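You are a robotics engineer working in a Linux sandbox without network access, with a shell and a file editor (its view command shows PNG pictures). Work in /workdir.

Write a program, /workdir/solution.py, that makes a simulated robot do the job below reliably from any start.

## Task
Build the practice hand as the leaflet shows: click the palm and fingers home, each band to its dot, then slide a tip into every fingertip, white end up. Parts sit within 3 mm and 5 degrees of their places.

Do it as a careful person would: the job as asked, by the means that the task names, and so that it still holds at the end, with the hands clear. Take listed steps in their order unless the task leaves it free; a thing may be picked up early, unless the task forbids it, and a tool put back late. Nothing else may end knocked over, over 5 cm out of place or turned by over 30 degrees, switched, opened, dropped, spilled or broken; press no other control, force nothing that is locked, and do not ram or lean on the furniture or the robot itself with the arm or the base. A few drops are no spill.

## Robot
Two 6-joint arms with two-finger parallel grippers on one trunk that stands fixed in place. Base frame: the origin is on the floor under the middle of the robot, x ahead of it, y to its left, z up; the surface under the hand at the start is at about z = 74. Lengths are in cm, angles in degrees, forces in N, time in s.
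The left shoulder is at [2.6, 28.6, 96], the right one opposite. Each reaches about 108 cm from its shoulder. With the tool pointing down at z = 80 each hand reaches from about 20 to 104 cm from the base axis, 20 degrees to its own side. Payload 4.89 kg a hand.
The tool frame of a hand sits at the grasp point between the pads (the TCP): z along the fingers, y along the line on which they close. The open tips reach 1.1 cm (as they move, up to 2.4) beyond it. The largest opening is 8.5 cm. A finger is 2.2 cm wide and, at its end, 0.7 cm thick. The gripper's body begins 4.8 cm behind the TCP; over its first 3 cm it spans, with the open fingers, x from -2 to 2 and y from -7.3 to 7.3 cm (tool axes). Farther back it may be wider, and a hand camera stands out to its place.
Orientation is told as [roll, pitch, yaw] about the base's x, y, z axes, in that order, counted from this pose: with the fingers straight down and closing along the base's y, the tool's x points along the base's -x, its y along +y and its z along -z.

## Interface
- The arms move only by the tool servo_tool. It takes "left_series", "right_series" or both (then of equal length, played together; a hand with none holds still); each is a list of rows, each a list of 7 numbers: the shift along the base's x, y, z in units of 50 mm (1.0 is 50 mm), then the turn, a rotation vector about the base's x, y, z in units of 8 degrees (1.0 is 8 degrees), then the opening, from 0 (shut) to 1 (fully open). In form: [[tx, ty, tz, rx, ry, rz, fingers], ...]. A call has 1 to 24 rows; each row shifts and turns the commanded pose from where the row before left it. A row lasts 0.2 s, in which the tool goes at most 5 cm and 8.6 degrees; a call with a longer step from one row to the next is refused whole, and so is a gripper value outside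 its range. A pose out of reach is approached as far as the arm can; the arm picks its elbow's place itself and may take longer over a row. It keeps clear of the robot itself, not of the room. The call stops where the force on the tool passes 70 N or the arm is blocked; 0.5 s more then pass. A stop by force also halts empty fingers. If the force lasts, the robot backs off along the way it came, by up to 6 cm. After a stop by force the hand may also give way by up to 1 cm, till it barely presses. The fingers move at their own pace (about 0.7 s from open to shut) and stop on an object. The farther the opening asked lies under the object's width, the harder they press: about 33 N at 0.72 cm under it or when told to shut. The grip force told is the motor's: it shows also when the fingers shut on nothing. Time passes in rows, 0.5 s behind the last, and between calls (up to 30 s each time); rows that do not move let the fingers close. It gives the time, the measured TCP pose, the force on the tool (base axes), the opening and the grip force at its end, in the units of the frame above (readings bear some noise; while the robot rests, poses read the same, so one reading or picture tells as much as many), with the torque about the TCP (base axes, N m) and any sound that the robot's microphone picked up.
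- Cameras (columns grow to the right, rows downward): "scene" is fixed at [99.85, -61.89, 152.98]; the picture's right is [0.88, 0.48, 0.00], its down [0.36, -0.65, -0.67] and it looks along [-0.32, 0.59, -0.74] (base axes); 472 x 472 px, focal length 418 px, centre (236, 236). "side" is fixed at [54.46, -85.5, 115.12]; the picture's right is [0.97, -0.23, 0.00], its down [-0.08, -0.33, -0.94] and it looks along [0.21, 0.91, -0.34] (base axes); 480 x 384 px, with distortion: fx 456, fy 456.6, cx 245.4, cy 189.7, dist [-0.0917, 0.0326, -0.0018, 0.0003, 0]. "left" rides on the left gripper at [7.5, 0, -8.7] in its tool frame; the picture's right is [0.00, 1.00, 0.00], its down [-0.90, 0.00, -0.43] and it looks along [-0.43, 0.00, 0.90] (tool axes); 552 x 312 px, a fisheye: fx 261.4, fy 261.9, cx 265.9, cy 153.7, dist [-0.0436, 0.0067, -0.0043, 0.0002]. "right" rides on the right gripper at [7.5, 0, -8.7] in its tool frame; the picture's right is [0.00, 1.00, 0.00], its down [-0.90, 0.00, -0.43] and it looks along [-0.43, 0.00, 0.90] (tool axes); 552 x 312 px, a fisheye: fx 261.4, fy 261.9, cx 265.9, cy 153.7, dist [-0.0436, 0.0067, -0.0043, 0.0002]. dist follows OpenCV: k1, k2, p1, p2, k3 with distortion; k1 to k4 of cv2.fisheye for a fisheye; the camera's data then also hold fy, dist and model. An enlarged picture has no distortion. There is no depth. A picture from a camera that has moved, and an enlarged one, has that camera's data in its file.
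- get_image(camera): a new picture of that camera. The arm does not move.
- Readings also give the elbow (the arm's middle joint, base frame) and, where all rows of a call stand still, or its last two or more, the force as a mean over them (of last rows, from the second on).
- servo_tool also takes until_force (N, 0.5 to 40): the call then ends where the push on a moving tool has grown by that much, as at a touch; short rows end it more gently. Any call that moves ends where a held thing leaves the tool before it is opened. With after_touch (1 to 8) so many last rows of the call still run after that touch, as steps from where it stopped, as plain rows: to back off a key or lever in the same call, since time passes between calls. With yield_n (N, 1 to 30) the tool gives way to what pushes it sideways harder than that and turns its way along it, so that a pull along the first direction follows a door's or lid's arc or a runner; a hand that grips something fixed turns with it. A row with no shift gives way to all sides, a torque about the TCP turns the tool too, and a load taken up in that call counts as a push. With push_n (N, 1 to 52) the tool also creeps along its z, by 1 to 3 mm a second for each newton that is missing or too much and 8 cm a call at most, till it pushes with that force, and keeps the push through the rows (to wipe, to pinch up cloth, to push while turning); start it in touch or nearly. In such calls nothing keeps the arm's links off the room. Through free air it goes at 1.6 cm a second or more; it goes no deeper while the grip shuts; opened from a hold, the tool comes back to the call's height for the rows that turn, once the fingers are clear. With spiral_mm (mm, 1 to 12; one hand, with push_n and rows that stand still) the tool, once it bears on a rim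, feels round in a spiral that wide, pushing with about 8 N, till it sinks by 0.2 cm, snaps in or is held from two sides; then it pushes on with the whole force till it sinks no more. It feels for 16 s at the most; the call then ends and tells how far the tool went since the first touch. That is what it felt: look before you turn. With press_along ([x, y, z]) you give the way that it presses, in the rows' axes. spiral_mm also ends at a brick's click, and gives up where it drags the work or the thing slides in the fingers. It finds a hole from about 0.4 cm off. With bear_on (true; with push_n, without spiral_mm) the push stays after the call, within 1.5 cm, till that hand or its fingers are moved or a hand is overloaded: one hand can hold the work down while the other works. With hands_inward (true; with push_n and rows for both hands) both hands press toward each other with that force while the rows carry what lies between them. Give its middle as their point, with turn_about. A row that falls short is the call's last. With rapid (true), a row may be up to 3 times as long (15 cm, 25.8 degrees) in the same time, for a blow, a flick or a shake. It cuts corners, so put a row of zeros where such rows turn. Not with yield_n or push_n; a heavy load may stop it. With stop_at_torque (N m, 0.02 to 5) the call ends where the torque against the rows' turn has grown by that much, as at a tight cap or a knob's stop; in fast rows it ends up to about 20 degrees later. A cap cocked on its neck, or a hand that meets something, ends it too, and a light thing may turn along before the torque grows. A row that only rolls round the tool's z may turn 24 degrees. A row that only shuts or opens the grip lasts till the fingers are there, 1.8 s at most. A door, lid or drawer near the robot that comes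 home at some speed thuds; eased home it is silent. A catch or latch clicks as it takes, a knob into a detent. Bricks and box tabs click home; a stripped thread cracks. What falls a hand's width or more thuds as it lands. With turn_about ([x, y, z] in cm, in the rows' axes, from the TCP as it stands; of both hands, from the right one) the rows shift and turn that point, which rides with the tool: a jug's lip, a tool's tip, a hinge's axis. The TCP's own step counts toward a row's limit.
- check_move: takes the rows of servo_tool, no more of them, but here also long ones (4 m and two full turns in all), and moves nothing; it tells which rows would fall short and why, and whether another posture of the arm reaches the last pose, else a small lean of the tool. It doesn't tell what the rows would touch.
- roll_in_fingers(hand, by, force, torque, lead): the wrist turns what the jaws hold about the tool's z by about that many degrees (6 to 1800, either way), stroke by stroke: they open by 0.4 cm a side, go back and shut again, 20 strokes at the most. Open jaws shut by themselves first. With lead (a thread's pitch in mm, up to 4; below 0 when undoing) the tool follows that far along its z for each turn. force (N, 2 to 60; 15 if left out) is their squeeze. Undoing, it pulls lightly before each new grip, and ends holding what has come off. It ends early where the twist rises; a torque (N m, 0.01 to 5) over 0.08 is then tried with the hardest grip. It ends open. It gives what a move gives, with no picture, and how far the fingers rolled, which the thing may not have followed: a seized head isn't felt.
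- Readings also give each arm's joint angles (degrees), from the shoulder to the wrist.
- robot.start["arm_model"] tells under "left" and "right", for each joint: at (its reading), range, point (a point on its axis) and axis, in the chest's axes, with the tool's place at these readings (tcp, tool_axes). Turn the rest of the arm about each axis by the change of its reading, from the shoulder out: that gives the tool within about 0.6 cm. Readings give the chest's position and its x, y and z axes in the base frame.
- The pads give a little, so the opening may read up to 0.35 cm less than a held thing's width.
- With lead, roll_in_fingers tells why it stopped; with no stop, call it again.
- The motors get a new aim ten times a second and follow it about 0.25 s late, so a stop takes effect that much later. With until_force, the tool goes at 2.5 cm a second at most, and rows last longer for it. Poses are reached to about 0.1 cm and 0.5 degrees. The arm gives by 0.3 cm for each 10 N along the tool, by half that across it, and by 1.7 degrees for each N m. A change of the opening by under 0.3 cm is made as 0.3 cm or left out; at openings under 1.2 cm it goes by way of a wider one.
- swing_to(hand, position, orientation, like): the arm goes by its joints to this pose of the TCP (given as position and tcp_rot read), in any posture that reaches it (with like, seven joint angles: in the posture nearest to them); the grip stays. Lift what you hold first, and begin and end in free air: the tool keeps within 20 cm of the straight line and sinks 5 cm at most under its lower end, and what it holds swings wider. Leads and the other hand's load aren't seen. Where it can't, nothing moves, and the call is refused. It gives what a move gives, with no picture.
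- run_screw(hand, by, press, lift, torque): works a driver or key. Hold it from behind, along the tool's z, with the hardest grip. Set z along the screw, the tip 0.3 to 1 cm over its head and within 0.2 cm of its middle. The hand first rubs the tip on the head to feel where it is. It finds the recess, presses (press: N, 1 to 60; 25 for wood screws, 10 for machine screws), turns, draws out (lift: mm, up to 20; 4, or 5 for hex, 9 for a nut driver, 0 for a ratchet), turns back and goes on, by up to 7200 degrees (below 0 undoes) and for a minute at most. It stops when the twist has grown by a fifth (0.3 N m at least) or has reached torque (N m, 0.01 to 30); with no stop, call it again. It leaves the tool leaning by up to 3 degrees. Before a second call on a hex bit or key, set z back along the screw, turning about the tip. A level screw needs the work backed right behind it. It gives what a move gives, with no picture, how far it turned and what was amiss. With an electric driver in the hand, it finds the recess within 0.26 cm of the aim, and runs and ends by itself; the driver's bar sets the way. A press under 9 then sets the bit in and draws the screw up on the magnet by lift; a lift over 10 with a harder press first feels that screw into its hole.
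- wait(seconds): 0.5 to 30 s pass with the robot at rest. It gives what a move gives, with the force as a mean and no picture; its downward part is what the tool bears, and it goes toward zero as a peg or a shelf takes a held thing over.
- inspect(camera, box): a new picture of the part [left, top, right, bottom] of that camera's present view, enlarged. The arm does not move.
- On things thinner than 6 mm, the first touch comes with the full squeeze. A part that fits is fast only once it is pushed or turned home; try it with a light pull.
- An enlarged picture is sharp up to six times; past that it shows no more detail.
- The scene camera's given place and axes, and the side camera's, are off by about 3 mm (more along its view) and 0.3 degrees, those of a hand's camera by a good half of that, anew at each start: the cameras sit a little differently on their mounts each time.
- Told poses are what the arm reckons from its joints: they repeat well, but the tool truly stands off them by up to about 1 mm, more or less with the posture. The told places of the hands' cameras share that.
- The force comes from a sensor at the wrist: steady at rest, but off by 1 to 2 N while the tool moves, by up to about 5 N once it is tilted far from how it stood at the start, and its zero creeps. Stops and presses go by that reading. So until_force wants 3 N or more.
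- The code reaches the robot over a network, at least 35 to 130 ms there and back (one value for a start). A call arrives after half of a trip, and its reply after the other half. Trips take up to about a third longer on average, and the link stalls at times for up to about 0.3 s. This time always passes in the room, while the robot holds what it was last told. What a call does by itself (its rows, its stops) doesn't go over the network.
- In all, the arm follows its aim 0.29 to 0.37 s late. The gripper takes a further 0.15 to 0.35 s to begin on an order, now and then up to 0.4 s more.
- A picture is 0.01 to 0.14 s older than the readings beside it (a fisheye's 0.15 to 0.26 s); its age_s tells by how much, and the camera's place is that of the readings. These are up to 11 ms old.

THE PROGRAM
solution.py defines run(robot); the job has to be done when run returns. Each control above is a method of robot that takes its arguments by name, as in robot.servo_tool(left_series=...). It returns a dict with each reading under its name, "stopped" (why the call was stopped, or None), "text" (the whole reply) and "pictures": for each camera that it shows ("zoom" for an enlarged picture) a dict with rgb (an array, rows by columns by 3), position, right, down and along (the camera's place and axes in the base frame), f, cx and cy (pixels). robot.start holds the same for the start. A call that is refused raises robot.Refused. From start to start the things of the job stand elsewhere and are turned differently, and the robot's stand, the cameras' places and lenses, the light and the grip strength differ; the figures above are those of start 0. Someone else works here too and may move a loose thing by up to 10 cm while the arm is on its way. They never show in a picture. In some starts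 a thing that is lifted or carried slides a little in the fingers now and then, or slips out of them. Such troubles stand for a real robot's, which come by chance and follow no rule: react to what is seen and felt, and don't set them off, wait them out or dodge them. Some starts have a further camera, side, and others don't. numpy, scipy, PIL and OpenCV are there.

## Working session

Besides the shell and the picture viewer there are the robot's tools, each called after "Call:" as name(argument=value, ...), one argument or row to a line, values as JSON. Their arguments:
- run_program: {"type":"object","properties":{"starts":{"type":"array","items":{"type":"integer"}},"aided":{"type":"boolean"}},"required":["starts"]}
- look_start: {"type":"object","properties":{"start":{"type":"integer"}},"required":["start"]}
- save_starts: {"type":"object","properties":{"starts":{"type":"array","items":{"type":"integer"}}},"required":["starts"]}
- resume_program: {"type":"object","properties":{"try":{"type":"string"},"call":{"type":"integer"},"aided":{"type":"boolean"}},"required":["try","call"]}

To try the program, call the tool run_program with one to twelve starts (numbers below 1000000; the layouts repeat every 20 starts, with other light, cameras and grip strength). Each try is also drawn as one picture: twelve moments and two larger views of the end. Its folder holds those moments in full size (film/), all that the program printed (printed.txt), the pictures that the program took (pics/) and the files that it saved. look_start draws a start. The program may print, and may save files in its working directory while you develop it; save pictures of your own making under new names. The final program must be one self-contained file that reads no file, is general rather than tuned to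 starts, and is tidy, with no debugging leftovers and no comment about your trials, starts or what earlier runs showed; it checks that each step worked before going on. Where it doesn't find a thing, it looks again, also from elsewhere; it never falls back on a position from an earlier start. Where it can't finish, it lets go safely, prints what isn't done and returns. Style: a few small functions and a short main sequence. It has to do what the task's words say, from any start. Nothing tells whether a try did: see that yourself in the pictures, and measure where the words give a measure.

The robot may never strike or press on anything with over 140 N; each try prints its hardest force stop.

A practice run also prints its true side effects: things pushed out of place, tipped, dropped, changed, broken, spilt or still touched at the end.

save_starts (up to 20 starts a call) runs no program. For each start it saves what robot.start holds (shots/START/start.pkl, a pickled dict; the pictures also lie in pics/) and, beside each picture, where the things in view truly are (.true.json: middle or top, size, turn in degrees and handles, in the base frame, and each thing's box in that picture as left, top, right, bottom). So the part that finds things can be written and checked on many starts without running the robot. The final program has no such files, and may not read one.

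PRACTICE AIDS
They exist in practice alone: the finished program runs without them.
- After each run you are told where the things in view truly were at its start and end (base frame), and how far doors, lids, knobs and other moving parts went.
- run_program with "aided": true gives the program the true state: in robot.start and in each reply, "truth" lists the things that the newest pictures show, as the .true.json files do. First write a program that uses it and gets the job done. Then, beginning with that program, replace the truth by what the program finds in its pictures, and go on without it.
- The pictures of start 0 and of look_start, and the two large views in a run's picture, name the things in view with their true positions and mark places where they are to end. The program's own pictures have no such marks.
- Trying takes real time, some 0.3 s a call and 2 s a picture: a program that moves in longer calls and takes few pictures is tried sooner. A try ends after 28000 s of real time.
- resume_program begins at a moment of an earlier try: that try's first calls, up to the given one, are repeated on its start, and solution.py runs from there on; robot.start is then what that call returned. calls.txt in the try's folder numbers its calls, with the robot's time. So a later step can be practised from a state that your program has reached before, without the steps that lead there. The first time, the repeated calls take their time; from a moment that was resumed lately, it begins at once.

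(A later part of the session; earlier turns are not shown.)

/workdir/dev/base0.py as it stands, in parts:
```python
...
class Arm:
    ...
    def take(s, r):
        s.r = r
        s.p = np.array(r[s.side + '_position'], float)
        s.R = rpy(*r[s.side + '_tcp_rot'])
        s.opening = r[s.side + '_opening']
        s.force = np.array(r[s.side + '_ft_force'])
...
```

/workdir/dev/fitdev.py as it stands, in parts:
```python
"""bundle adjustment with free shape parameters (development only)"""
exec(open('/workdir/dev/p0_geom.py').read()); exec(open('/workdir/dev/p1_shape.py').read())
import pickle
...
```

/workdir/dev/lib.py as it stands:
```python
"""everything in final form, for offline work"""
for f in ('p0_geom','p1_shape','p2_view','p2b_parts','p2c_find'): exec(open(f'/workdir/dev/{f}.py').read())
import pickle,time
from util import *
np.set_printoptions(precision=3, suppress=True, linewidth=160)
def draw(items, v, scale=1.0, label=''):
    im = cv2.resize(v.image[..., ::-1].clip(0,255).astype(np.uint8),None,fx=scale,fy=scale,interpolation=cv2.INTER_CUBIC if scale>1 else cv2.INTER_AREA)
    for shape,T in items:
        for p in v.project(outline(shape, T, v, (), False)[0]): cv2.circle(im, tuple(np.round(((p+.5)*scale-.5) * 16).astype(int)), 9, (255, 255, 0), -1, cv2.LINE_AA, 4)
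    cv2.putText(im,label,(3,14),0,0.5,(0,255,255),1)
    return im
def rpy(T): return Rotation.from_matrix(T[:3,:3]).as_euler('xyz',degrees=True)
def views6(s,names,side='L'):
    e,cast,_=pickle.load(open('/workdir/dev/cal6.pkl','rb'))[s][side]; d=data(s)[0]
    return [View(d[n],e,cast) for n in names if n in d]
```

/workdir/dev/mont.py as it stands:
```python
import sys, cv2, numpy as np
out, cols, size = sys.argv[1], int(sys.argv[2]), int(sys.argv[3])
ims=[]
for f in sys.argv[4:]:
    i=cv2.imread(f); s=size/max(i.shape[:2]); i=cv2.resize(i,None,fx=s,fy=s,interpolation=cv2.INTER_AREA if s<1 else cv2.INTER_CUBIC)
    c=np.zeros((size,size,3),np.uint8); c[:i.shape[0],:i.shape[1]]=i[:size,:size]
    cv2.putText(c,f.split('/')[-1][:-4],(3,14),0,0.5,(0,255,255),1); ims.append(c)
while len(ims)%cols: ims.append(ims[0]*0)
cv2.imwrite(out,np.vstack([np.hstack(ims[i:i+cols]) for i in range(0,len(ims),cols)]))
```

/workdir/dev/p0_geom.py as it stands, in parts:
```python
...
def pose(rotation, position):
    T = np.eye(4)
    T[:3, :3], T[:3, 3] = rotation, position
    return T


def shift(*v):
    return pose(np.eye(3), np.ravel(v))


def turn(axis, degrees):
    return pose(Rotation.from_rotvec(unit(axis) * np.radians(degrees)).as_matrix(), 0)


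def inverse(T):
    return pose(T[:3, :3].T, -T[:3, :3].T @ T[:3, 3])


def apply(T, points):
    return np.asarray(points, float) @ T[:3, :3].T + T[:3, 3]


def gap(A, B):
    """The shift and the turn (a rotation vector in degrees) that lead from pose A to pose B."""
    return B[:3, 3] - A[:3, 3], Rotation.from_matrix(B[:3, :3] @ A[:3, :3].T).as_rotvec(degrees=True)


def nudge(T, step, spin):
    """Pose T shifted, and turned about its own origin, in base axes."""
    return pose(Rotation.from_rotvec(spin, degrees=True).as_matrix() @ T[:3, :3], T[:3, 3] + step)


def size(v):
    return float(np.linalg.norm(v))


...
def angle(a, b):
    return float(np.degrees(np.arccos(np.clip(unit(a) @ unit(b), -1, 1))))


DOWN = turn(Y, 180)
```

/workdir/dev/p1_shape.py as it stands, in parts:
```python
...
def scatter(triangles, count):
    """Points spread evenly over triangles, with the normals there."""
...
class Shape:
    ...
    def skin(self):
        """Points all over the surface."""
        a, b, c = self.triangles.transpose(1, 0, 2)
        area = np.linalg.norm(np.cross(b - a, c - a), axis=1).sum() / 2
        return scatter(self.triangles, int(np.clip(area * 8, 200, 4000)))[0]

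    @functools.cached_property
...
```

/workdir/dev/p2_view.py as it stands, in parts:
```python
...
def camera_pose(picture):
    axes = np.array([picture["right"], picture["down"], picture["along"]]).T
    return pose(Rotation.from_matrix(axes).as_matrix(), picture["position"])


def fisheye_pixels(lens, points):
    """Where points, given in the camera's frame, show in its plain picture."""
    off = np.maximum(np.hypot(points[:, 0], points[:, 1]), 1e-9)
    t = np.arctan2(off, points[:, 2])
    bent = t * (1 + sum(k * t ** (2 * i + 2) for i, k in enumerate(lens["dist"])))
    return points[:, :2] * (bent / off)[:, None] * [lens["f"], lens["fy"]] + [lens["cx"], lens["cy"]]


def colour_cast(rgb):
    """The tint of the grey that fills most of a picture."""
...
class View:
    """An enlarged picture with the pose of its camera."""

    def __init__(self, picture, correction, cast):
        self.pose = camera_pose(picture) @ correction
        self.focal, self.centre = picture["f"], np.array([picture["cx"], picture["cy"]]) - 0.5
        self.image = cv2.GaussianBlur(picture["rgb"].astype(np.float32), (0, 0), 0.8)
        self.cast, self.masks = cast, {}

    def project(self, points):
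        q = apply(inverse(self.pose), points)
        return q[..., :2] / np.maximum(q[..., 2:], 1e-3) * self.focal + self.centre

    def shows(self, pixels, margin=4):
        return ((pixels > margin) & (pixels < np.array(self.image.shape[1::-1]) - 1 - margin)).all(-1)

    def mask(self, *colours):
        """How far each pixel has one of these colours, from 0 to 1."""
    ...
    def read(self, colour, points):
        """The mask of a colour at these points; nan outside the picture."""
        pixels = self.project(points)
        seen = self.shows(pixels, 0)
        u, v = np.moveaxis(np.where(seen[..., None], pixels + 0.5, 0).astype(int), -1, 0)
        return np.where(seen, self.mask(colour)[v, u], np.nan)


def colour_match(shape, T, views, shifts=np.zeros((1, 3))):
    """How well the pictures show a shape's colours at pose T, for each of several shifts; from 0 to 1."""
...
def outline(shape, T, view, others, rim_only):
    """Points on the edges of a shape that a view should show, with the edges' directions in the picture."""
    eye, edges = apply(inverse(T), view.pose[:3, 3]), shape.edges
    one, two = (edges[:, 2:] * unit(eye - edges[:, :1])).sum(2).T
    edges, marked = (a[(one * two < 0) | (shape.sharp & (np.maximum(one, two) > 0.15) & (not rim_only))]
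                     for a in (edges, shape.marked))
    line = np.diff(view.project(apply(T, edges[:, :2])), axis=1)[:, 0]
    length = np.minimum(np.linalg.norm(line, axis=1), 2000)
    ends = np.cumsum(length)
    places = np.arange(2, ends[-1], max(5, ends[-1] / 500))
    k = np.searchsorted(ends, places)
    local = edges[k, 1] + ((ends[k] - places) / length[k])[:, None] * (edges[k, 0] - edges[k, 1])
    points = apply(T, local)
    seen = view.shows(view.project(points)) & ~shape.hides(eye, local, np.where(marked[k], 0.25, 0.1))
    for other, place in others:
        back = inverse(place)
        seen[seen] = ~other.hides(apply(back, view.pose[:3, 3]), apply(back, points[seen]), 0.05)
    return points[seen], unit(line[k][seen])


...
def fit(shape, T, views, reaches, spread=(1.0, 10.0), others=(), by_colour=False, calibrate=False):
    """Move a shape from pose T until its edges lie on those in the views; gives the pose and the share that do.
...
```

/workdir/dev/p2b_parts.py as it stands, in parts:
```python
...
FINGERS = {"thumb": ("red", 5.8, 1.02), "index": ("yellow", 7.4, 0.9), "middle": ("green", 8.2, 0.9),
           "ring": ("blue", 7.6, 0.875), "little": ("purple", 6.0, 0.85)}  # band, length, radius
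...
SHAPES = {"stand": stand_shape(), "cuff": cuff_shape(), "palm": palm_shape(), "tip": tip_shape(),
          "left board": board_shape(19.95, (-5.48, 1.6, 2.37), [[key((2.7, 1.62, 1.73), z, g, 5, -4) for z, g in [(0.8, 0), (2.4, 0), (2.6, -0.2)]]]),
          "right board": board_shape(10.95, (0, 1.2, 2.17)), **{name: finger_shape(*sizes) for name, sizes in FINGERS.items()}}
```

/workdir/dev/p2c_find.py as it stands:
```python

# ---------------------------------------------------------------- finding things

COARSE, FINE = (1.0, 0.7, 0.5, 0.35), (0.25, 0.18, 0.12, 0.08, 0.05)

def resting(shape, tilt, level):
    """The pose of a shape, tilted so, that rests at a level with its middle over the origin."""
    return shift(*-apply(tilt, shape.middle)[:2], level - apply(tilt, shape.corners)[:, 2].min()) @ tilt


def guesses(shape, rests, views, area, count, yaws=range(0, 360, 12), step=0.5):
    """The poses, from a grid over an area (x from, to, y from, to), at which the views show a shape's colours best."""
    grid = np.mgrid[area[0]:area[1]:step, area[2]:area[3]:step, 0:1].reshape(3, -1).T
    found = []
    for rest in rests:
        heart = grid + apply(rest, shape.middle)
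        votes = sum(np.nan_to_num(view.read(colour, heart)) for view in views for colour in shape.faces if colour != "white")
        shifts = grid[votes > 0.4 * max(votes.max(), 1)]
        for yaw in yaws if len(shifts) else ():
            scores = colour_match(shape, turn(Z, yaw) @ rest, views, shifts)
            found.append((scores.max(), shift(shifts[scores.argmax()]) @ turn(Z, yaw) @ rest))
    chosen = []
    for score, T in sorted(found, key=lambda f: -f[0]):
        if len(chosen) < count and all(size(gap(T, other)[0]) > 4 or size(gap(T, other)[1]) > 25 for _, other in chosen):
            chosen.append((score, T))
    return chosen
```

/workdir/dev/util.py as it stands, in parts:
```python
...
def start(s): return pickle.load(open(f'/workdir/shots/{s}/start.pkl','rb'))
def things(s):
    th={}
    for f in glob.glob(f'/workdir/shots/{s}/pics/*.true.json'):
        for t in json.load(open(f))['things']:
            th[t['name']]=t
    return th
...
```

View /workdir/v/a.png

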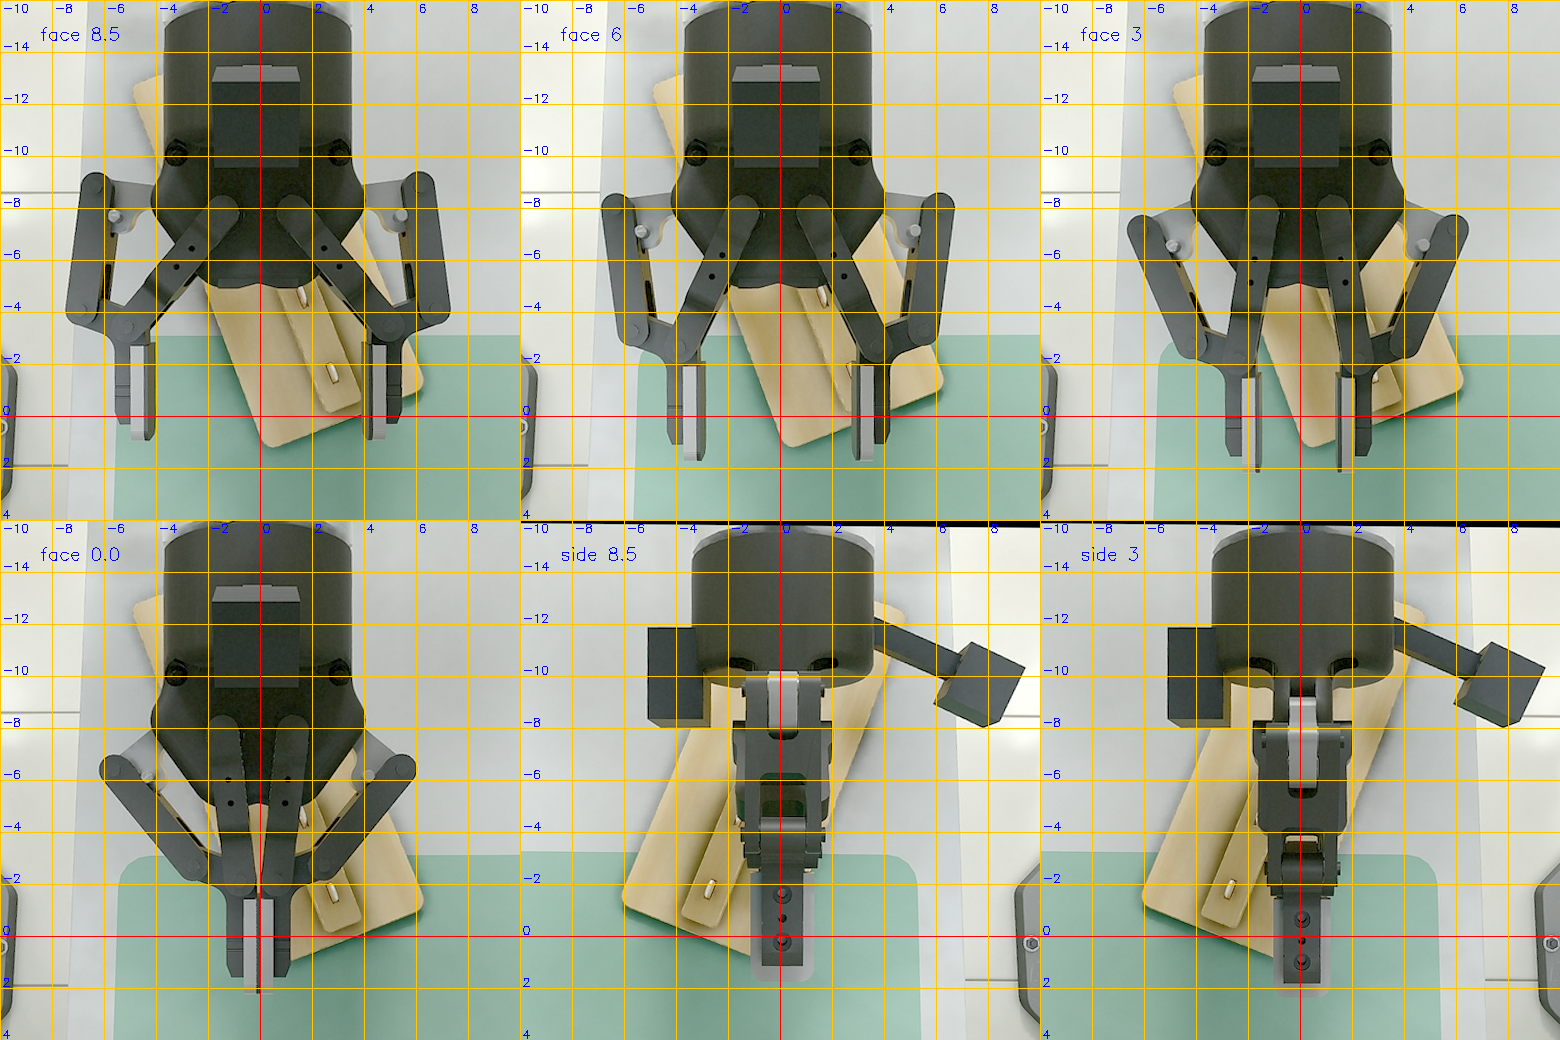

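```bash
cd /workdir/dev
python - <<'E'
s=open('p2_view.py').read()
s=s.replace('''    """An enlarged picture with the pose of its camera."""

    def __init__(self, picture, correction, cast):
        self.pose = camera_pose(picture) @ correction
''','''    """An enlarged picture with the pose of its camera; what the blinds (corners of boxes) cover is left out."""

    def __init__(self, picture, camera, cast, blinds=()):
        self.pose = camera
''')
s=s.replace('''        self.cast, self.masks = cast, {}
''','''        self.cast, self.masks = cast, {}
        self.open = np.pad(np.ones(np.array(self.image.shape[:2]) - 10, np.uint8), 5)
        for corners in blinds:
            if apply(inverse(camera), corners)[:, 2].min() > 0.5:
                cv2.fillConvexPoly(self.open, cv2.convexHull(self.project(corners).astype(np.int32)), 0)
''')
s=s.replace('''    def shows(self, pixels, margin=4):
        return ((pixels > margin) & (pixels < np.array(self.image.shape[1::-1]) - 1 - margin)).all(-1)
''','''    def cells(self, points):
        u, v = np.moveaxis(np.clip(self.project(points) + 0.5, 0, np.array(self.open.shape[::-1]) - 1).astype(int), -1, 0)
        return v, u

    def shows(self, points):
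        return self.open[self.cells(points)] > 0
''')
s=s.replace('''        pixels = self.project(points)
        seen = self.shows(pixels, 0)
        u, v = np.moveaxis(np.where(seen[..., None], pixels + 0.5, 0).astype(int), -1, 0)
        return np.where(seen, self.mask(colour)[v, u], np.nan)
''','''        cells = self.cells(points)
        return np.where(self.open[cells] > 0, self.mask(colour)[cells], np.nan)
''').replace('nan outside the picture','nan where the picture does not show them')
s=s.replace('view.shows(view.project(points))','view.shows(points)')
open('p2_view.py','w').write(s)
s=open('lib.py').read()
s=s.replace('View(d[n],e,cast)','View(d[n],camera_pose(d[n])@e,cast)')
open('lib.py','w').write(s)
E
cat > p3_arm.py <<'E'


# ---------------------------------------------------------------- arms

JOINT_LIMITS = np.array([[-100, 100], [-60, 100], [14, 160], [-60, 265], [22, 158], [-172, 172]])
WIDEST = 8.5


class Trouble(Exception):
    """A step did not work."""


def pad_reach(opening):
    """How far the pads reach beyond the TCP."""
    return 2.33 - 1.25 * (max(opening - 0.6, 0) / 7.9) ** 2.2


def hand_boxes(opening, shut_to=None):
    """The gripper as boxes (low corner, high corner) in the tool frame, with what its pads sweep as they shut."""
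    shut_to = opening if shut_to is None else shut_to
    side, end, far = opening / 2, pad_reach(opening), pad_reach(shut_to)
    finger = np.array([[[-1.1, shut_to / 2, end - 3.75], [1.1, side + 0.7, far]],
                       [[-0.75, side + 0.7, end - 3.75], [0.75, side + 1.35, far - 0.6]],
                       [[-1.4, shut_to / 2 + 0.1, end - 5.3], [1.4, side + 3.1, far - 3.75]],
                       [[-1.85, side, end - 7], [1.85, min(side + 4.3, 7.3), far - 5.3]]])
    body = [[[-2, -4.1, -9.6], [2, 4.1, -4.8]], [[-1.85, -7.3, -9.6], [1.85, 7.3, end - 7]], [[-3.8, -3.8, -28], [3.8, 3.8, -9.6]],
            [[-5.2, -1.6, -12.3], [9.3, 1.6, -7.9]]]
    return np.r_[finger, np.sort(finger * [1, -1, 1], axis=1), body]


def box_points(boxes, steps=2):
    """A lattice of points through each box."""
    lattice = np.array(list(itertools.product(np.linspace(0, 1, steps), repeat=3)))
    return boxes[:, :1] + lattice * (boxes[:, 1:] - boxes[:, :1])


def box_gap(boxes, T, points):
    """How far the nearest of the points is from boxes at pose T (below 0: inside), 5 at the most."""
    local = apply(inverse(T), points)
    local = local[((local > boxes.min((0, 1)) - 5) & (local < boxes.max((0, 1)) + 5)).all(1)].T
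    outside = np.maximum(boxes[:, 0, :, None] - local, local - boxes[:, 1, :, None]).max(1)
    return float(outside.min(initial=5))


class Arm:
    def __init__(self, robot, side):
        self.robot, self.side = robot, side
        self.outward = 1 if side == "left" else -1
        model = robot.start["arm_model"][side]
        self.turning = [i for i, axis in enumerate(model["axis"]) if any(axis)]
        self.chest = pose(np.array(robot.start["chest axes"]).T, robot.start["chest position"])
        self.home, self.pivots, self.axes = (np.array(model[k])[self.turning] for k in ("at", "point", "axis"))
        self.home_tool = pose(np.array(model["tool_axes"]).T, model["tcp"])
        self.bias = np.zeros(3)  # brings this arm's readings in line with the other's
        self.lens_error, self.cast = np.eye(4), np.ones(3)
        self.holds, self.in_hand = None, None  # a part's name, and its pose in the tool frame
        self.note(robot.start)
        self.grip = self.opening
        self.lens = robot.start["pictures"][side]
        self.mount = inverse(self.tool) @ camera_pose(self.lens)

    def note(self, reply):
        rpy = Rotation.from_euler("xyz", reply[self.side + "_tcp_rot"], degrees=True)
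        self.tool = pose(rpy.as_matrix(), reply[self.side + "_position"] + self.bias) @ DOWN
        self.joints = np.array(reply[self.side + "_joint angles"])[self.turning]
        self.opening = reply[self.side + "_opening"]
        self.force = np.array(reply[self.side + "_ft_force"])
        self.reply = reply

    def chain(self, joints):
        """The tool's pose and each joint's place and axis at these joint angles."""
        T, places, axes = self.chest, [], []
        for change, pivot, axis in zip(np.radians(joints - self.home), self.pivots, self.axes):
            places.append(apply(T, pivot))
            axes.append(T[:3, :3] @ axis)
            R = cv2.Rodrigues(axis * change)[0]
            T = T @ pose(R, pivot - R @ pivot)
        return T @ self.home_tool, np.array(places), np.array(axes)

    def posture(self, target):
        """Joint angles that give the target pose well within the joints' limits, or None."""
        joints = self.home.copy()
        for _ in range(50):
            T, places, axes = self.chain(joints)
            step, spin = gap(T, target)
            if size(step) < 0.02 and size(spin) < 0.05:
                joints[5] = (joints[5] + 180) % 360 - 180
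                return joints if ((joints > JOINT_LIMITS[:, 0]) & (joints < JOINT_LIMITS[:, 1])).all() else None
            J = np.c_[np.radians(np.cross(axes, T[:3, 3] - places)), axes].T
            change = np.linalg.solve(J.T @ J + 1e-4 * np.eye(6), J.T @ np.r_[step, spin])
            joints[5] += change[5] / max(1, abs(change[5]) / 90)
            joints[:5] += change[:5] / max(1, abs(change[:5]).max() / 20)
        return None

    def line(self, start, target, pace):
        """Poses on the straight way between two poses; a wide turn goes the way that the joints allow."""
        step, spin = gap(start, target)
        ends = [self.posture(T) for T in (start, target)] if size(spin) > 30 else [None]
        by_joints = all(joints is not None for joints in ends)
        sweep = 1.3 * max(size(spin), abs(ends[1] - ends[0]).max()) if by_joints else size(spin)
        way = []
        for part in np.linspace(0, 1, int(np.ceil(max(size(step) / pace, sweep / (2 * pace)))) + 1)[1:-1]:
            way.append(nudge(start, part * step, part * spin))
            if by_joints:
                way[-1][:3, :3] = self.chain(ends[0] + part * (ends[1] - ends[0]))[0][:3, :3]
        return way + [target]

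    def row(self, step=(0, 0, 0), spin=(0, 0, 0)):
        return [*(np.array(step) / 5).tolist(), *(np.array(spin) / 8).tolist(), float(np.clip(self.grip / WIDEST, 0, 1))]

    def play(self, rows, **options):
        """Run rows; tells why they were stopped, or None."""
        for i in range(0, len(rows), 24):
            self.note(self.robot.servo_tool(**{self.side + "_series": rows[i:i + 24]}, **options))
            if self.reply["stopped"]:
                break
        return self.reply["stopped"]

    def follow(self, way, **options):
        """Go through these poses; a short last row lets the tool land exactly."""
        way = [self.tool, *way]
        step, spin = gap(way[-1], way[-2])
        last = 1 / max(size(step) / 0.4, size(spin) / 1.5, 1)
        way[-1:-1] = [nudge(way[-1], last * step, last * spin)] if last < 0.6 else []
        return self.play([self.row(*gap(a, b)) for a, b in zip(way, way[1:])], **options)

    def move(self, target, pace=4.0, **options):
        return self.follow(self.line(self.tool, target, pace), **options)

    def set_grip(self, opening):
        self.grip = opening
        self.play([self.row()] * 2)

    def rest(self):
        self.note(self.robot.wait(seconds=0.5))

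    def boxes(self):
        """The gripper and what it holds."""
        if not self.holds:
            return hand_boxes(self.opening)
        corners = apply(self.in_hand, shape_of(self.holds).corners)
        return np.r_[hand_boxes(self.opening), [[corners.min(0), corners.max(0)]]]

    def picture(self, point, width):
        """An enlarged picture of about this width round a point."""
        centre = apply(inverse(self.tool @ self.mount), [point])
        u, v = fisheye_pixels(self.lens, centre)[0]
        half = max(22, np.arctan(width / 2 / size(centre)) * self.lens["f"])
        rows, columns = self.lens["rgb"].shape[:2]
        box = np.clip([u - half, v - half, u + half, v + half], 0, [columns, rows] * 2).astype(int)
        if min(box[2:] - box[:2]) < 16:
            raise Trouble("the place to look at is out of the camera's view")
        return self.robot.inspect(camera=self.side, box=box.tolist())["pictures"]["zoom"]

    def viewpoint(self, point, bearing, lean, distance):
        """The tool pose whose camera sees the point along a bearing, leaning from straight down."""
        T = turn(Z, bearing) @ turn(Y, 14 - lean) @ DOWN
        return pose(T[:3, :3], point - distance * sight(bearing, lean) - T[:3, :3] @ self.mount[:3, 3])


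def sight(bearing, lean):
    return -(turn(Z, bearing) @ turn(Y, -lean))[:3, 2]
E
cat >> p2b_parts.py <<'E'


def shape_of(name):
    return SHAPES["tip" if name.startswith("tip") else name]
E
python - <<'E'
s=open('/workdir/dev/p1_shape.py').read()
s=s.replace('''        """Points all over the surface."""
        a, b, c = self.triangles.transpose(1, 0, 2)
        area = np.linalg.norm(np.cross(b - a, c - a), axis=1).sum() / 2
        return scatter(self.triangles, int(np.clip(area * 8, 200, 4000)))[0]
''','''        """Points all over the surface and along the sharp edges."""
        a, b, c = self.triangles.transpose(1, 0, 2)
        area = np.linalg.norm(np.cross(b - a, c - a), axis=1).sum() / 2
        lines = [np.linspace(p, q, int(size(q - p) / 0.25) + 1, endpoint=False) for p, q in self.edges[self.sharp & ~self.marked, :2]]
        return np.concatenate([scatter(self.triangles, int(area * 6))[0], *lines])
''')
open('/workdir/dev/p1_shape.py','w').write(s)
E
cat > p4_bench.py <<'E'


# ---------------------------------------------------------------- the bench: what stands where, and moving among it

TABLE = 74.0
WALL_SIDE, WALL_BACK, TABLE_FRONT = 59.5, 55.5, -23.0  # from the stand
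LEAFLET = np.mgrid[18:30:2, -26:26:2, 0:28:2].reshape(3, -1).T  # the space that it may take up, from the stand


class Bench:
    def __init__(self, robot):
        self.left, self.right = Arm(robot, "left"), Arm(robot, "right")
        self.places = {}  # the poses of the things that are known and not in a hand
        self.built = []

    @property
    def centre(self):
        return self.places["stand"][:3, 3]

    def other(self, arm):
        return self.right if arm is self.left else self.left

    def obstacles(self, arm=None, but=()):
        """Points on all known things; for an arm, also on the other hand."""
        points = [apply(T, shape_of(name).skin) for name, T in self.places.items() if name not in but]
        points.append(LEAFLET + self.centre if "stand" in self.places else np.zeros((0, 3)))
        if arm:
            points.append(apply(self.other(arm).tool, box_points(self.other(arm).boxes(), 7).reshape(-1, 3)))
        return np.concatenate(points)

    def room(self, boxes, T, points):
        """How far boxes at pose T stay from the points, the table and the walls."""
        corners = apply(T, box_points(boxes)).reshape(-1, 3)
        walls = (self.centre[:2] + [WALL_BACK, WALL_SIDE] - corners[:, :2]).min() if "stand" in self.places else 5
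        return min(box_gap(boxes, T, points), corners[:, 2].min() - TABLE, walls)

    def reaches(self, arm, T):
        """Whether an arm can take a pose with its wrist off the wall and above the things."""
        joints = arm.posture(T)
        if joints is None:
            return False
        wrist = arm.chain(joints)[1][3:]
        return wrist[:, 2].min() > TABLE + 19 and ("stand" not in self.places or wrist[:, 1].max() < self.centre[1] + WALL_SIDE - 6.2)

    def go(self, arm, target, pace=4.0):
        """Bring a tool to a pose: up, across and down, as high as the things in the way ask."""
        boxes, points = arm.boxes(), self.obstacles(arm)
        need = min(2.0, *(self.room(boxes, T, points) - 0.05 for T in (arm.tool, target)))
        best = -np.inf, None
        for height in min(arm.tool[2, 3], target[2, 3]) + np.arange(0, 36, 4):
            stops = [arm.tool, *(shift(0, 0, max(0, height - T[2, 3])) @ T for T in (arm.tool, target)), target]
            legs = [arm.line(a, b, pace / 2) for a, b in zip(stops, stops[1:]) if not np.allclose(a, b)]
            clear = min((self.room(boxes, T, points) for leg in legs for T in leg), default=need)
            if clear > best[0] + 0.1 and all(self.reaches(arm, T) for T in stops[1:3] if T[2, 3] == height > stops[0][2, 3]):
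                best = clear, legs
            if best[0] >= need:
                break
        if best[0] < min(need, 0.3):
            raise Trouble(f"the {arm.side} hand has no free way")
        way = [T for leg in best[1] for T in [*leg[1:-1:2], leg[-1], leg[-1]]][:-1]
        stopped = way and arm.follow(way)
        step, spin = gap(arm.tool, target)
        if stopped or size(step) > 1 or size(spin) > 4:
            raise Trouble(f"the {arm.side} hand did not get to its place ({stopped})")

    def park(self, arm):
        """Take a hand off to its own side."""
        x, y = (self.centre[0] - 20, self.centre[1] + 30 * arm.outward) if "stand" in self.places else (50, 42 * arm.outward)
        if arm.outward * (arm.tool[1, 3] - y) < -2 or arm.tool[2, 3] < TABLE + 16:
            self.go(arm, shift(max(x, 45), y, TABLE + 29) @ DOWN)

    def view(self, arm, point, width):
        """A picture from where a hand is."""
        picture = arm.picture(point, width)
        blinds = [corners for a in (self.left, self.right) for corners in apply(a.tool, box_points(hand_boxes(a.opening)[:8]))]
        return View(picture, shift(arm.bias) @ camera_pose(picture) @ arm.lens_error, arm.cast, blinds)

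    def look(self, arm, point, width, distance, wishes):
        """A picture for each wish (bearing, lean), from the nearest direction that the hand can take."""
        directions = list(itertools.product(range(-150, 151, 15), (8, 14, 25, 35, 45, 55)))
        views, points = [], self.obstacles(arm)
        for bearing, lean in wishes:
            directions.sort(key=lambda d: angle(sight(*d), sight(bearing, lean)) + 0.2 * abs(d[0] - bearing))
            for direction in directions[:70]:
                T = arm.viewpoint(point, *direction, distance)
                if self.reaches(arm, T) and self.room(arm.boxes(), T, points) > 2:
                    self.go(arm, T)
                    arm.rest()
                    views.append(self.view(arm, point, width))
                    directions = [d for d in directions if angle(sight(*d), sight(*direction)) > 12]
                    break
        if not views:
            raise Trouble(f"the {arm.side} hand cannot look there")
        return views
E
cat > p5_look.py <<'E'


# ---------------------------------------------------------------- finding things

UPRIGHT, FACE_UP, FACE_DOWN = np.eye(4), turn(Y, 90), turn(Y, -90)
TIPS = [f"tip {n}" for n in range(1, 6)]
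RACK_PLACES = [-10, -5, 0, 5, 10]


def recognise(shape, starts, views, others=(), twists=(0,), spread=(1.0, 15.0), coarse=COARSE):
    """The best fit from several first guesses, each also twisted about its own axis; gives the pose and its merit."""
    results = []
    for T in starts:
        T = fit(shape, T, views, coarse, spread, by_colour=True)[0]
        results += [fit(shape, T @ turn(Z, twist), views, FINE, spread) for twist in twists]
    if not results:
        return None, 0.0
    T = max(results, key=lambda r: r[1] * colour_match(shape, r[0], views)[0])[0]
    T, share = fit(shape, T, views, FINE[2:], spread, others)
    return T, share * min(1.0, colour_match(shape, T, views)[0] / 0.35)


def around(point, radius):
    return point[0] - radius, point[0] + radius, point[1] - radius, point[1] + radius


def nearby(bench, name, T):
    """The known things that may hide a part at pose T."""
    return [(shape_of(n), place) for n, place in bench.places.items()
            if n != name and size(apply(place, shape_of(n).middle) - T[:3, 3]) < shape_of(n).radius + 10]


def search(bench, name, views, area):
    """Where in an area the views show a loose part, in a rack or lying about; gives the pose and its merit."""
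    shape, found = shape_of(name), [(None, 0.0)]
    board, seat = ("right board", (0.05, 1.0)) if name in TIPS else ("left board", (-5.48, 2.4))
    if board in bench.places and name not in ("cuff", "palm"):
        slots = [bench.places[board] @ shift(seat[0], y, seat[1]) for y in RACK_PLACES]
        slots = [T for T in slots if area[0] < T[0, 3] < area[1] and area[2] < T[1, 3] < area[3]
                 and all(size(T[:3, 3] - bench.places[n][:3, 3]) > 2 for n in TIPS if n != name and n in bench.places)]
        for T in sorted(slots, key=lambda T: -colour_match(shape, T, views)[0])[:1]:
            found.append(recognise(shape, [T], views, nearby(bench, name, T), spread=(0.2, 3.0), coarse=()))
    if found[-1][1] < 0.5:
        tilts = {"cuff": [UPRIGHT], "palm": [UPRIGHT, FACE_UP, FACE_DOWN]}.get(name, [FACE_UP])
        twists = range(0, 360, 30) if name in FINGERS else (0, 180) if name == "cuff" else (0,)
        starts = guesses(shape, [resting(shape, tilt, TABLE + 0.4) for tilt in tilts], views, area, 2 if name in FINGERS else 8)
        if starts:
            found.append(recognise(shape, starts, views, nearby(bench, name, starts[0]), twists))
    return max(found, key=lambda f: f[1])


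def find_stand(bench):
    """Find the stand, and by it how each hand's camera sits on its mount."""
    shape, flat = SHAPES["stand"], (1, 1, 0.1, 0.2, 0.2, 10)
    bench.park(bench.right)
    for spot in [(68, 5), (68, -15), (68, 25), (50, 5)]:
        wide = bench.look(bench.left, np.r_[spot, TABLE], 62, 46, [(0, 14)])
        starts = guesses(shape, [shift(0, 0, TABLE)], wide, around(spot, 28), 6, yaws=range(0, 360, 45))
        T, merit = recognise(shape, starts, wide, spread=flat)
        if merit > 0.4:
            break
    else:
        raise Trouble("the stand is not to be seen")
    bench.places["stand"] = T
    for arm in (bench.left, bench.right):
        bench.park(bench.other(arm))
        wishes = [(0, 14), (-75 * arm.outward, 14), (75 * arm.outward, 14), (-45 * arm.outward, 45)]
        views = bench.look(arm, bench.centre + 3 * Z, 13, 25, wishes)
        T, _ = recognise(shape, [bench.places["stand"]], views, twists=range(0, 360, 15), spread=flat)
        told = views[0].pose
        T, share = fit(shape, T, views, (0.5, 0.35) + FINE, flat, calibrate=True)
        if share < 0.5:
            raise Trouble("the stand does not look as it should")
        arm.lens_error = arm.lens_error @ inverse(told) @ views[0].pose
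        if arm is bench.left:
            bench.places["stand"] = T
        else:
            arm.bias += bench.centre - T[:3, 3]
            arm.rest()


def survey(bench, arm, offset, again=0):
    """Look over the table at an offset from the stand, and note the board and the loose parts that show there."""
    spot = bench.centre + np.r_[offset, 1]
    bench.park(bench.other(arm))
    views = bench.look(arm, spot, 50, 42, [(0 + 30 * again, 35), (60 * arm.outward, 25 - 10 * again), (-30 * arm.outward, 8 + 20 * again)])
    arm.cast = np.median([colour_cast(view.image) for view in views], 0)
    for view in views:
        view.cast = arm.cast
    area = np.clip(around(spot, 27), *(np.repeat(bench.centre[:2] + limit, 2) for limit in ([TABLE_FRONT, -WALL_SIDE], [21, WALL_SIDE])))
    if offset[1]:
        shape = SHAPES[arm.side + " board"]
        starts = guesses(shape, [shift(0, 0, TABLE)], views, around(spot, 16), 4, yaws=range(-48, 49, 6), step=1)
        T, merit = recognise(shape, starts, views, spread=(3, 3, 0.1, 0.2, 0.2, 10), coarse=(4, 3, 2, 1.5, 1, 0.6))
        if merit > 0.35:
            bench.places[arm.side + " board"] = T
    names = [n for n in ["palm", "cuff", *FINGERS, *TIPS] if n not in bench.built and n != bench.other(arm).holds]
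    for name in names:
        if name in bench.places and area[0] < bench.places[name][0, 3] < area[1] and area[2] < bench.places[name][1, 3] < area[3]:
            del bench.places[name]
    for name in [n for n in names if n not in bench.places]:
        T, merit = search(bench, name, views, area)
        if merit > 0.35:
            bench.places[name] = T
E
python - <<'E'
s=open('/workdir/dev/p2c_find.py').read()
s=s.replace('    return chosen\n','    return [T for _, T in chosen]\n').replace("# ---------------------------------------------------------------- finding things\n\n","")
open('/workdir/dev/p2c_find.py','w').write(s)
E
cat > dbg.py <<'E'


# ================================================================ development hooks
import pickle, time as _time, traceback
np.set_printoptions(precision=2, suppress=True, linewidth=170)
def rpy(T): return Rotation.from_matrix(T[:3,:3]).as_euler('xyz',degrees=True)
def draw(items, v, name):
    im = v.image[..., ::-1].clip(0,255).astype(np.uint8).copy(); im[v.open==0]=im[v.open==0]//2+60
    for shape,T in items:
        for p in v.project(outline(shape, T, v, (), False)[0]): cv2.circle(im, tuple(np.round(p * 16).astype(int)), 9, (255, 255, 0), -1, cv2.LINE_AA, 4)
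    cv2.imwrite(name+'.jpg',im)
TN={'palm':'practice palm','cuff':'gold wrist cuff','thumb':'practice thumb','stand':'hand stand'}
E
cat > e3.py <<'E'
_search=search; _look=Bench.look; LOG=[]
def search(bench,name,views,area):
    t=_time.time(); T,m=_search(bench,name,views,area)
    print(' search',name,round(m,2),None if T is None else (apply(T,shape_of(name).middle),round(angle(T[:3,2],Z))),round(_time.time()-t,1)); return T,m
def look(self,*a):
    v=_look(self,*a); LOG.append(v); return v
Bench.look=look
def run(robot):
    b=Bench(robot)
    try:
        find_stand(b); print(b.centre,b.right.bias)
        for arm in (b.left,b.right):
            survey(b,arm,(-3,30*arm.outward))
            for i,v in enumerate(LOG[-1]): draw([(shape_of(n),T) for n,T in b.places.items()],v,f'{arm.side}{i}')
    except Exception: traceback.print_exc(file=__import__('sys').stdout)
    for vs in LOG:
        for v in vs: v.masks={}; v.image=v.image.round().astype(np.uint8)
    pickle.dump(([[v.__dict__ for v in vs] for vs in LOG],b.places),open('views.pkl','wb'))
E
cat > mk.sh <<'E'
#!/bin/sh
cd /workdir/dev; cat p0_geom.py p1_shape.py p2_view.py p2c_find.py p2b_parts.py p3_arm.py p4_bench.py p5_look.py "$@" > ../solution.py; python -m py_compile ../solution.py
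E
./mk.sh dbg.py e3.py
```

```text
(no output)
```

Call:
run_program(
  starts=[5,9],
)

```text
start 5: the program ran to its end; ended at 94 s after 51 calls; force stops 0; side effects: none; picture: runs/008_start5/film.png
truly, at the start (base frame, cm): hand stand middle [78.3, 9.0, 77.1], turned -90.0 degrees; gold wrist cuff middle [81.9, 50.9, 75.9], turned -26.0 degrees; long french tip middle [72.0, -9.8, 77.0], turned -70.0 degrees; long french tip middle [73.7, -14.5, 77.0], turned -70.0 degrees; long french tip middle [75.6, -19.1, 77.0], turned -70.0 degrees; long french tip middle [77.3, -23.8, 77.0], turned -70.0 degrees; long french tip middle [78.9, -28.5, 77.0], turned -70.0 degrees; practice palm middle [75.8, 28.9, 76.5], turned -91.0 degrees; practice thumb middle [58.2, 32.8, 75.0], turned 28.0 degrees; index finger middle [68.8, 28.2, 79.4], turned -90.0 degrees; middle finger middle [68.8, 33.2, 79.8], turned -90.0 degrees; ring finger middle [68.8, 48.2, 79.5], turned -90.0 degrees; little finger middle [68.8, 38.2, 78.7], turned -90.0 degrees; right practice hand parts board middle [75.5, -19.2, 75.1], turned -70.0 degrees; left practice hand parts board middle [74.3, 38.2, 75.3], turned -90.0 degrees
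truly, at the end (base frame, cm): hand stand middle [78.3, 9.0, 77.1], turned -90.0 degrees; gold wrist cuff middle [81.9, 50.9, 75.9], turned -26.0 degrees; long french tip middle [72.0, -9.8, 77.0], turned -70.0 degrees; long french tip middle [73.7, -14.5, 77.0], turned -70.0 degrees; long french tip middle [75.6, -19.1, 77.0], turned -70.0 degrees; long french tip middle [77.3, -23.8, 77.0], turned -70.0 degrees; long french tip middle [78.9, -28.5, 77.0], turned -70.0 degrees; practice palm middle [75.8, 28.9, 76.5], turned -91.0 degrees; practice thumb middle [58.2, 32.8, 75.0], turned 28.0 degrees; index finger middle [68.8, 28.2, 79.4], turned -90.0 degrees; middle finger middle [68.8, 33.2, 79.8], turned -90.0 degrees; ring finger middle [68.8, 48.2, 79.5], turned -90.0 degrees; little finger middle [68.8, 38.2, 78.7], turned -90.0 degrees; right practice hand parts board middle [75.5, -19.2, 75.1], turned -70.0 degrees; left practice hand parts board middle [74.3, 38.2, 75.3], turned -90.0 degrees
[78.33  9.05 73.95] [ 0.03  0.07 -0.05]
 search palm 0.76 (array([75.77, 28.91, 76.47]), 95) 0.5
 search cuff 0.85 (array([81.93, 50.94, 75.83]), 1) 0.3
 search thumb 0.84 (array([58.19, 32.88, 74.93]), 93) 0.7
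 search index 0.34 (array([68.82, 33.2 , 79.34]), 1) 0.8
 search middle 0.21 (array([58.12, 32.97, 75.35]), 106) 0.7
 search ring 0.19 (array([68.79, 33.27, 79.62]), 1) 0.7
 search little 0.43 (array([58.04, 32.89, 74.73]), 94) 0.7
 search tip 1 0.57 (array([58.47, 31.4 , 75.16]), 89) 0.2
 search tip 2 0.58 (array([58.47, 31.42, 75.08]), 87) 0.2
 search tip 3 0.58 (array([58.47, 31.42, 75.08]), 87) 0.2
 search tip 4 0.58 (array([58.47, 31.42, 75.08]), 87) 0.2
 search tip 5 0.58 (array([58.47, 31.42, 75.08]), 87) 0.2
 search index 0.1 (array([ 80.23, -28.49,  74.29]), 88) 0.5
 search middle 0.08 (array([ 78.99, -23.36,  75.4 ]), 80) 0.4
 search ring 0.1 (array([ 80.33, -28.72,  74.09]), 78) 0.4

start 9: the program ran to its end; ended at 94 s after 51 calls; force stops 0; side effects: none; picture: runs/008_start9/film.png
truly, at the start (base frame, cm): hand stand middle [73.3, 4.0, 77.1], turned -90.0 degrees; gold wrist cuff middle [77.9, 33.9, 75.9], turned 36.0 degrees; long french tip middle [68.5, -16.2, 77.0], turned -91.0 degrees; long french tip middle [68.4, -21.2, 77.0], turned -91.0 degrees; long french tip middle [68.5, -26.2, 77.0], turned -91.0 degrees; long french tip middle [68.4, -31.2, 77.0], turned -91.0 degrees; long french tip middle [68.2, -36.2, 77.0], turned -91.0 degrees; practice palm middle [75.4, 23.7, 76.5], turned 16.0 degrees; practice thumb middle [59.8, 37.4, 75.8], turned 97.0 degrees; index finger middle [63.5, 23.2, 79.4], turned -87.0 degrees; middle finger middle [63.3, 28.2, 79.8], turned -87.0 degrees; ring finger middle [62.7, 43.2, 79.5], turned -87.0 degrees; little finger middle [63.1, 33.2, 78.7], turned -87.0 degrees; left practice hand parts board middle [68.6, 33.4, 75.3], turned -87.0 degrees; right practice hand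 parts board middle [68.4, -26.2, 75.1], turned -91.0 degrees
truly, at the end (base frame, cm): hand stand middle [73.3, 4.0, 77.1], turned -90.0 degrees; gold wrist cuff middle [77.9, 33.9, 75.9], turned 36.0 degrees; long french tip middle [68.5, -16.2, 77.0], turned -91.0 degrees; long french tip middle [68.4, -21.2, 77.0], turned -91.0 degrees; long french tip middle [68.5, -26.2, 77.0], turned -91.0 degrees; long french tip middle [68.4, -31.2, 77.0], turned -91.0 degrees; long french tip middle [68.2, -36.2, 77.0], turned -91.0 degrees; practice palm middle [75.4, 23.7, 76.5], turned 16.0 degrees; practice thumb middle [59.8, 37.4, 75.8], turned 97.0 degrees; index finger middle [63.5, 23.2, 79.4], turned -87.0 degrees; middle finger middle [63.3, 28.2, 79.8], turned -87.0 degrees; ring finger middle [62.7, 43.2, 79.5], turned -87.0 degrees; little finger middle [63.1, 33.2, 78.7], turned -87.0 degrees; right practice hand parts board middle [68.4, -26.2, 75.1], turned -91.0 degrees; left practice hand parts board middle [68.6, 33.4, 75.3], turned -87.0 degrees
[73.32  4.12 73.99] [-0.03  0.17 -0.08]
 search palm 0.85 (array([75.39, 23.81, 76.44]), 94) 0.5
 search cuff 0.84 (array([77.85, 34.01, 75.83]), 0) 0.3
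 search thumb 0.87 (array([59.75, 37.47, 75.77]), 91) 0.7
 search index 0.32 (array([63.29, 28.21, 79.34]), 1) 0.7
 search middle 0.2 (array([63.29, 28.24, 79.75]), 1) 0.7
 search ring 0.22 (array([76.16, 27.23, 74.82]), 98) 0.7
 search little 0.28 (array([62.62, 43.23, 78.77]), 2) 0.7
 search tip 1 0.0 None 0.2
 search tip 2 0.0 None 0.2
 search tip 3 0.0 None 0.2
 search tip 4 0.0 None 0.2
 search tip 5 0.0 None 0.2
 search index 0.09 (array([ 68.74, -36.35,  75.2 ]), 79) 0.5
 search middle 0.07 (array([ 70.17, -31.47,  74.86]), 95) 0.4
 search ring 0.06 (array([ 69.05, -36.68,  74.53]), 88) 0.4
 search little 0.08 (array([ 69.32, -36.95,  75.73]), 95) 0.4
 search tip 1 0.76 (array([ 68.45, -31.09,  76.94]), 1) 0.0
 search tip 2 0.72 (array([ 68.48, -26.12,  76.96]), 3) 0.0
 search tip 3 0.19 (array([ 68.38, -21.13,  76.98]), 1) 0.2
 search tip 4 0.19 (array([ 68.38, -21.13,  76.98]), 1) 0.2
 search tip 5 0.19 (array([ 68.38, -21.13,  76.98]), 1) 0.2
```

```bash
cd /workdir/runs/008_start9; python ../../dev/mont.py ../../v/a.png 3 480 left?.jpg right?.jpg; tail -5 printed.txt
```

```text
 search tip 1 0.76 (array([ 68.45, -31.09,  76.94]), 1) 0.0
 search tip 2 0.72 (array([ 68.48, -26.12,  76.96]), 3) 0.0
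 search tip 3 0.19 (array([ 68.38, -21.13,  76.98]), 1) 0.2
 search tip 4 0.19 (array([ 68.38, -21.13,  76.98]), 1) 0.2
 search tip 5 0.19 (array([ 68.38, -21.13,  76.98]), 1) 0.2
```

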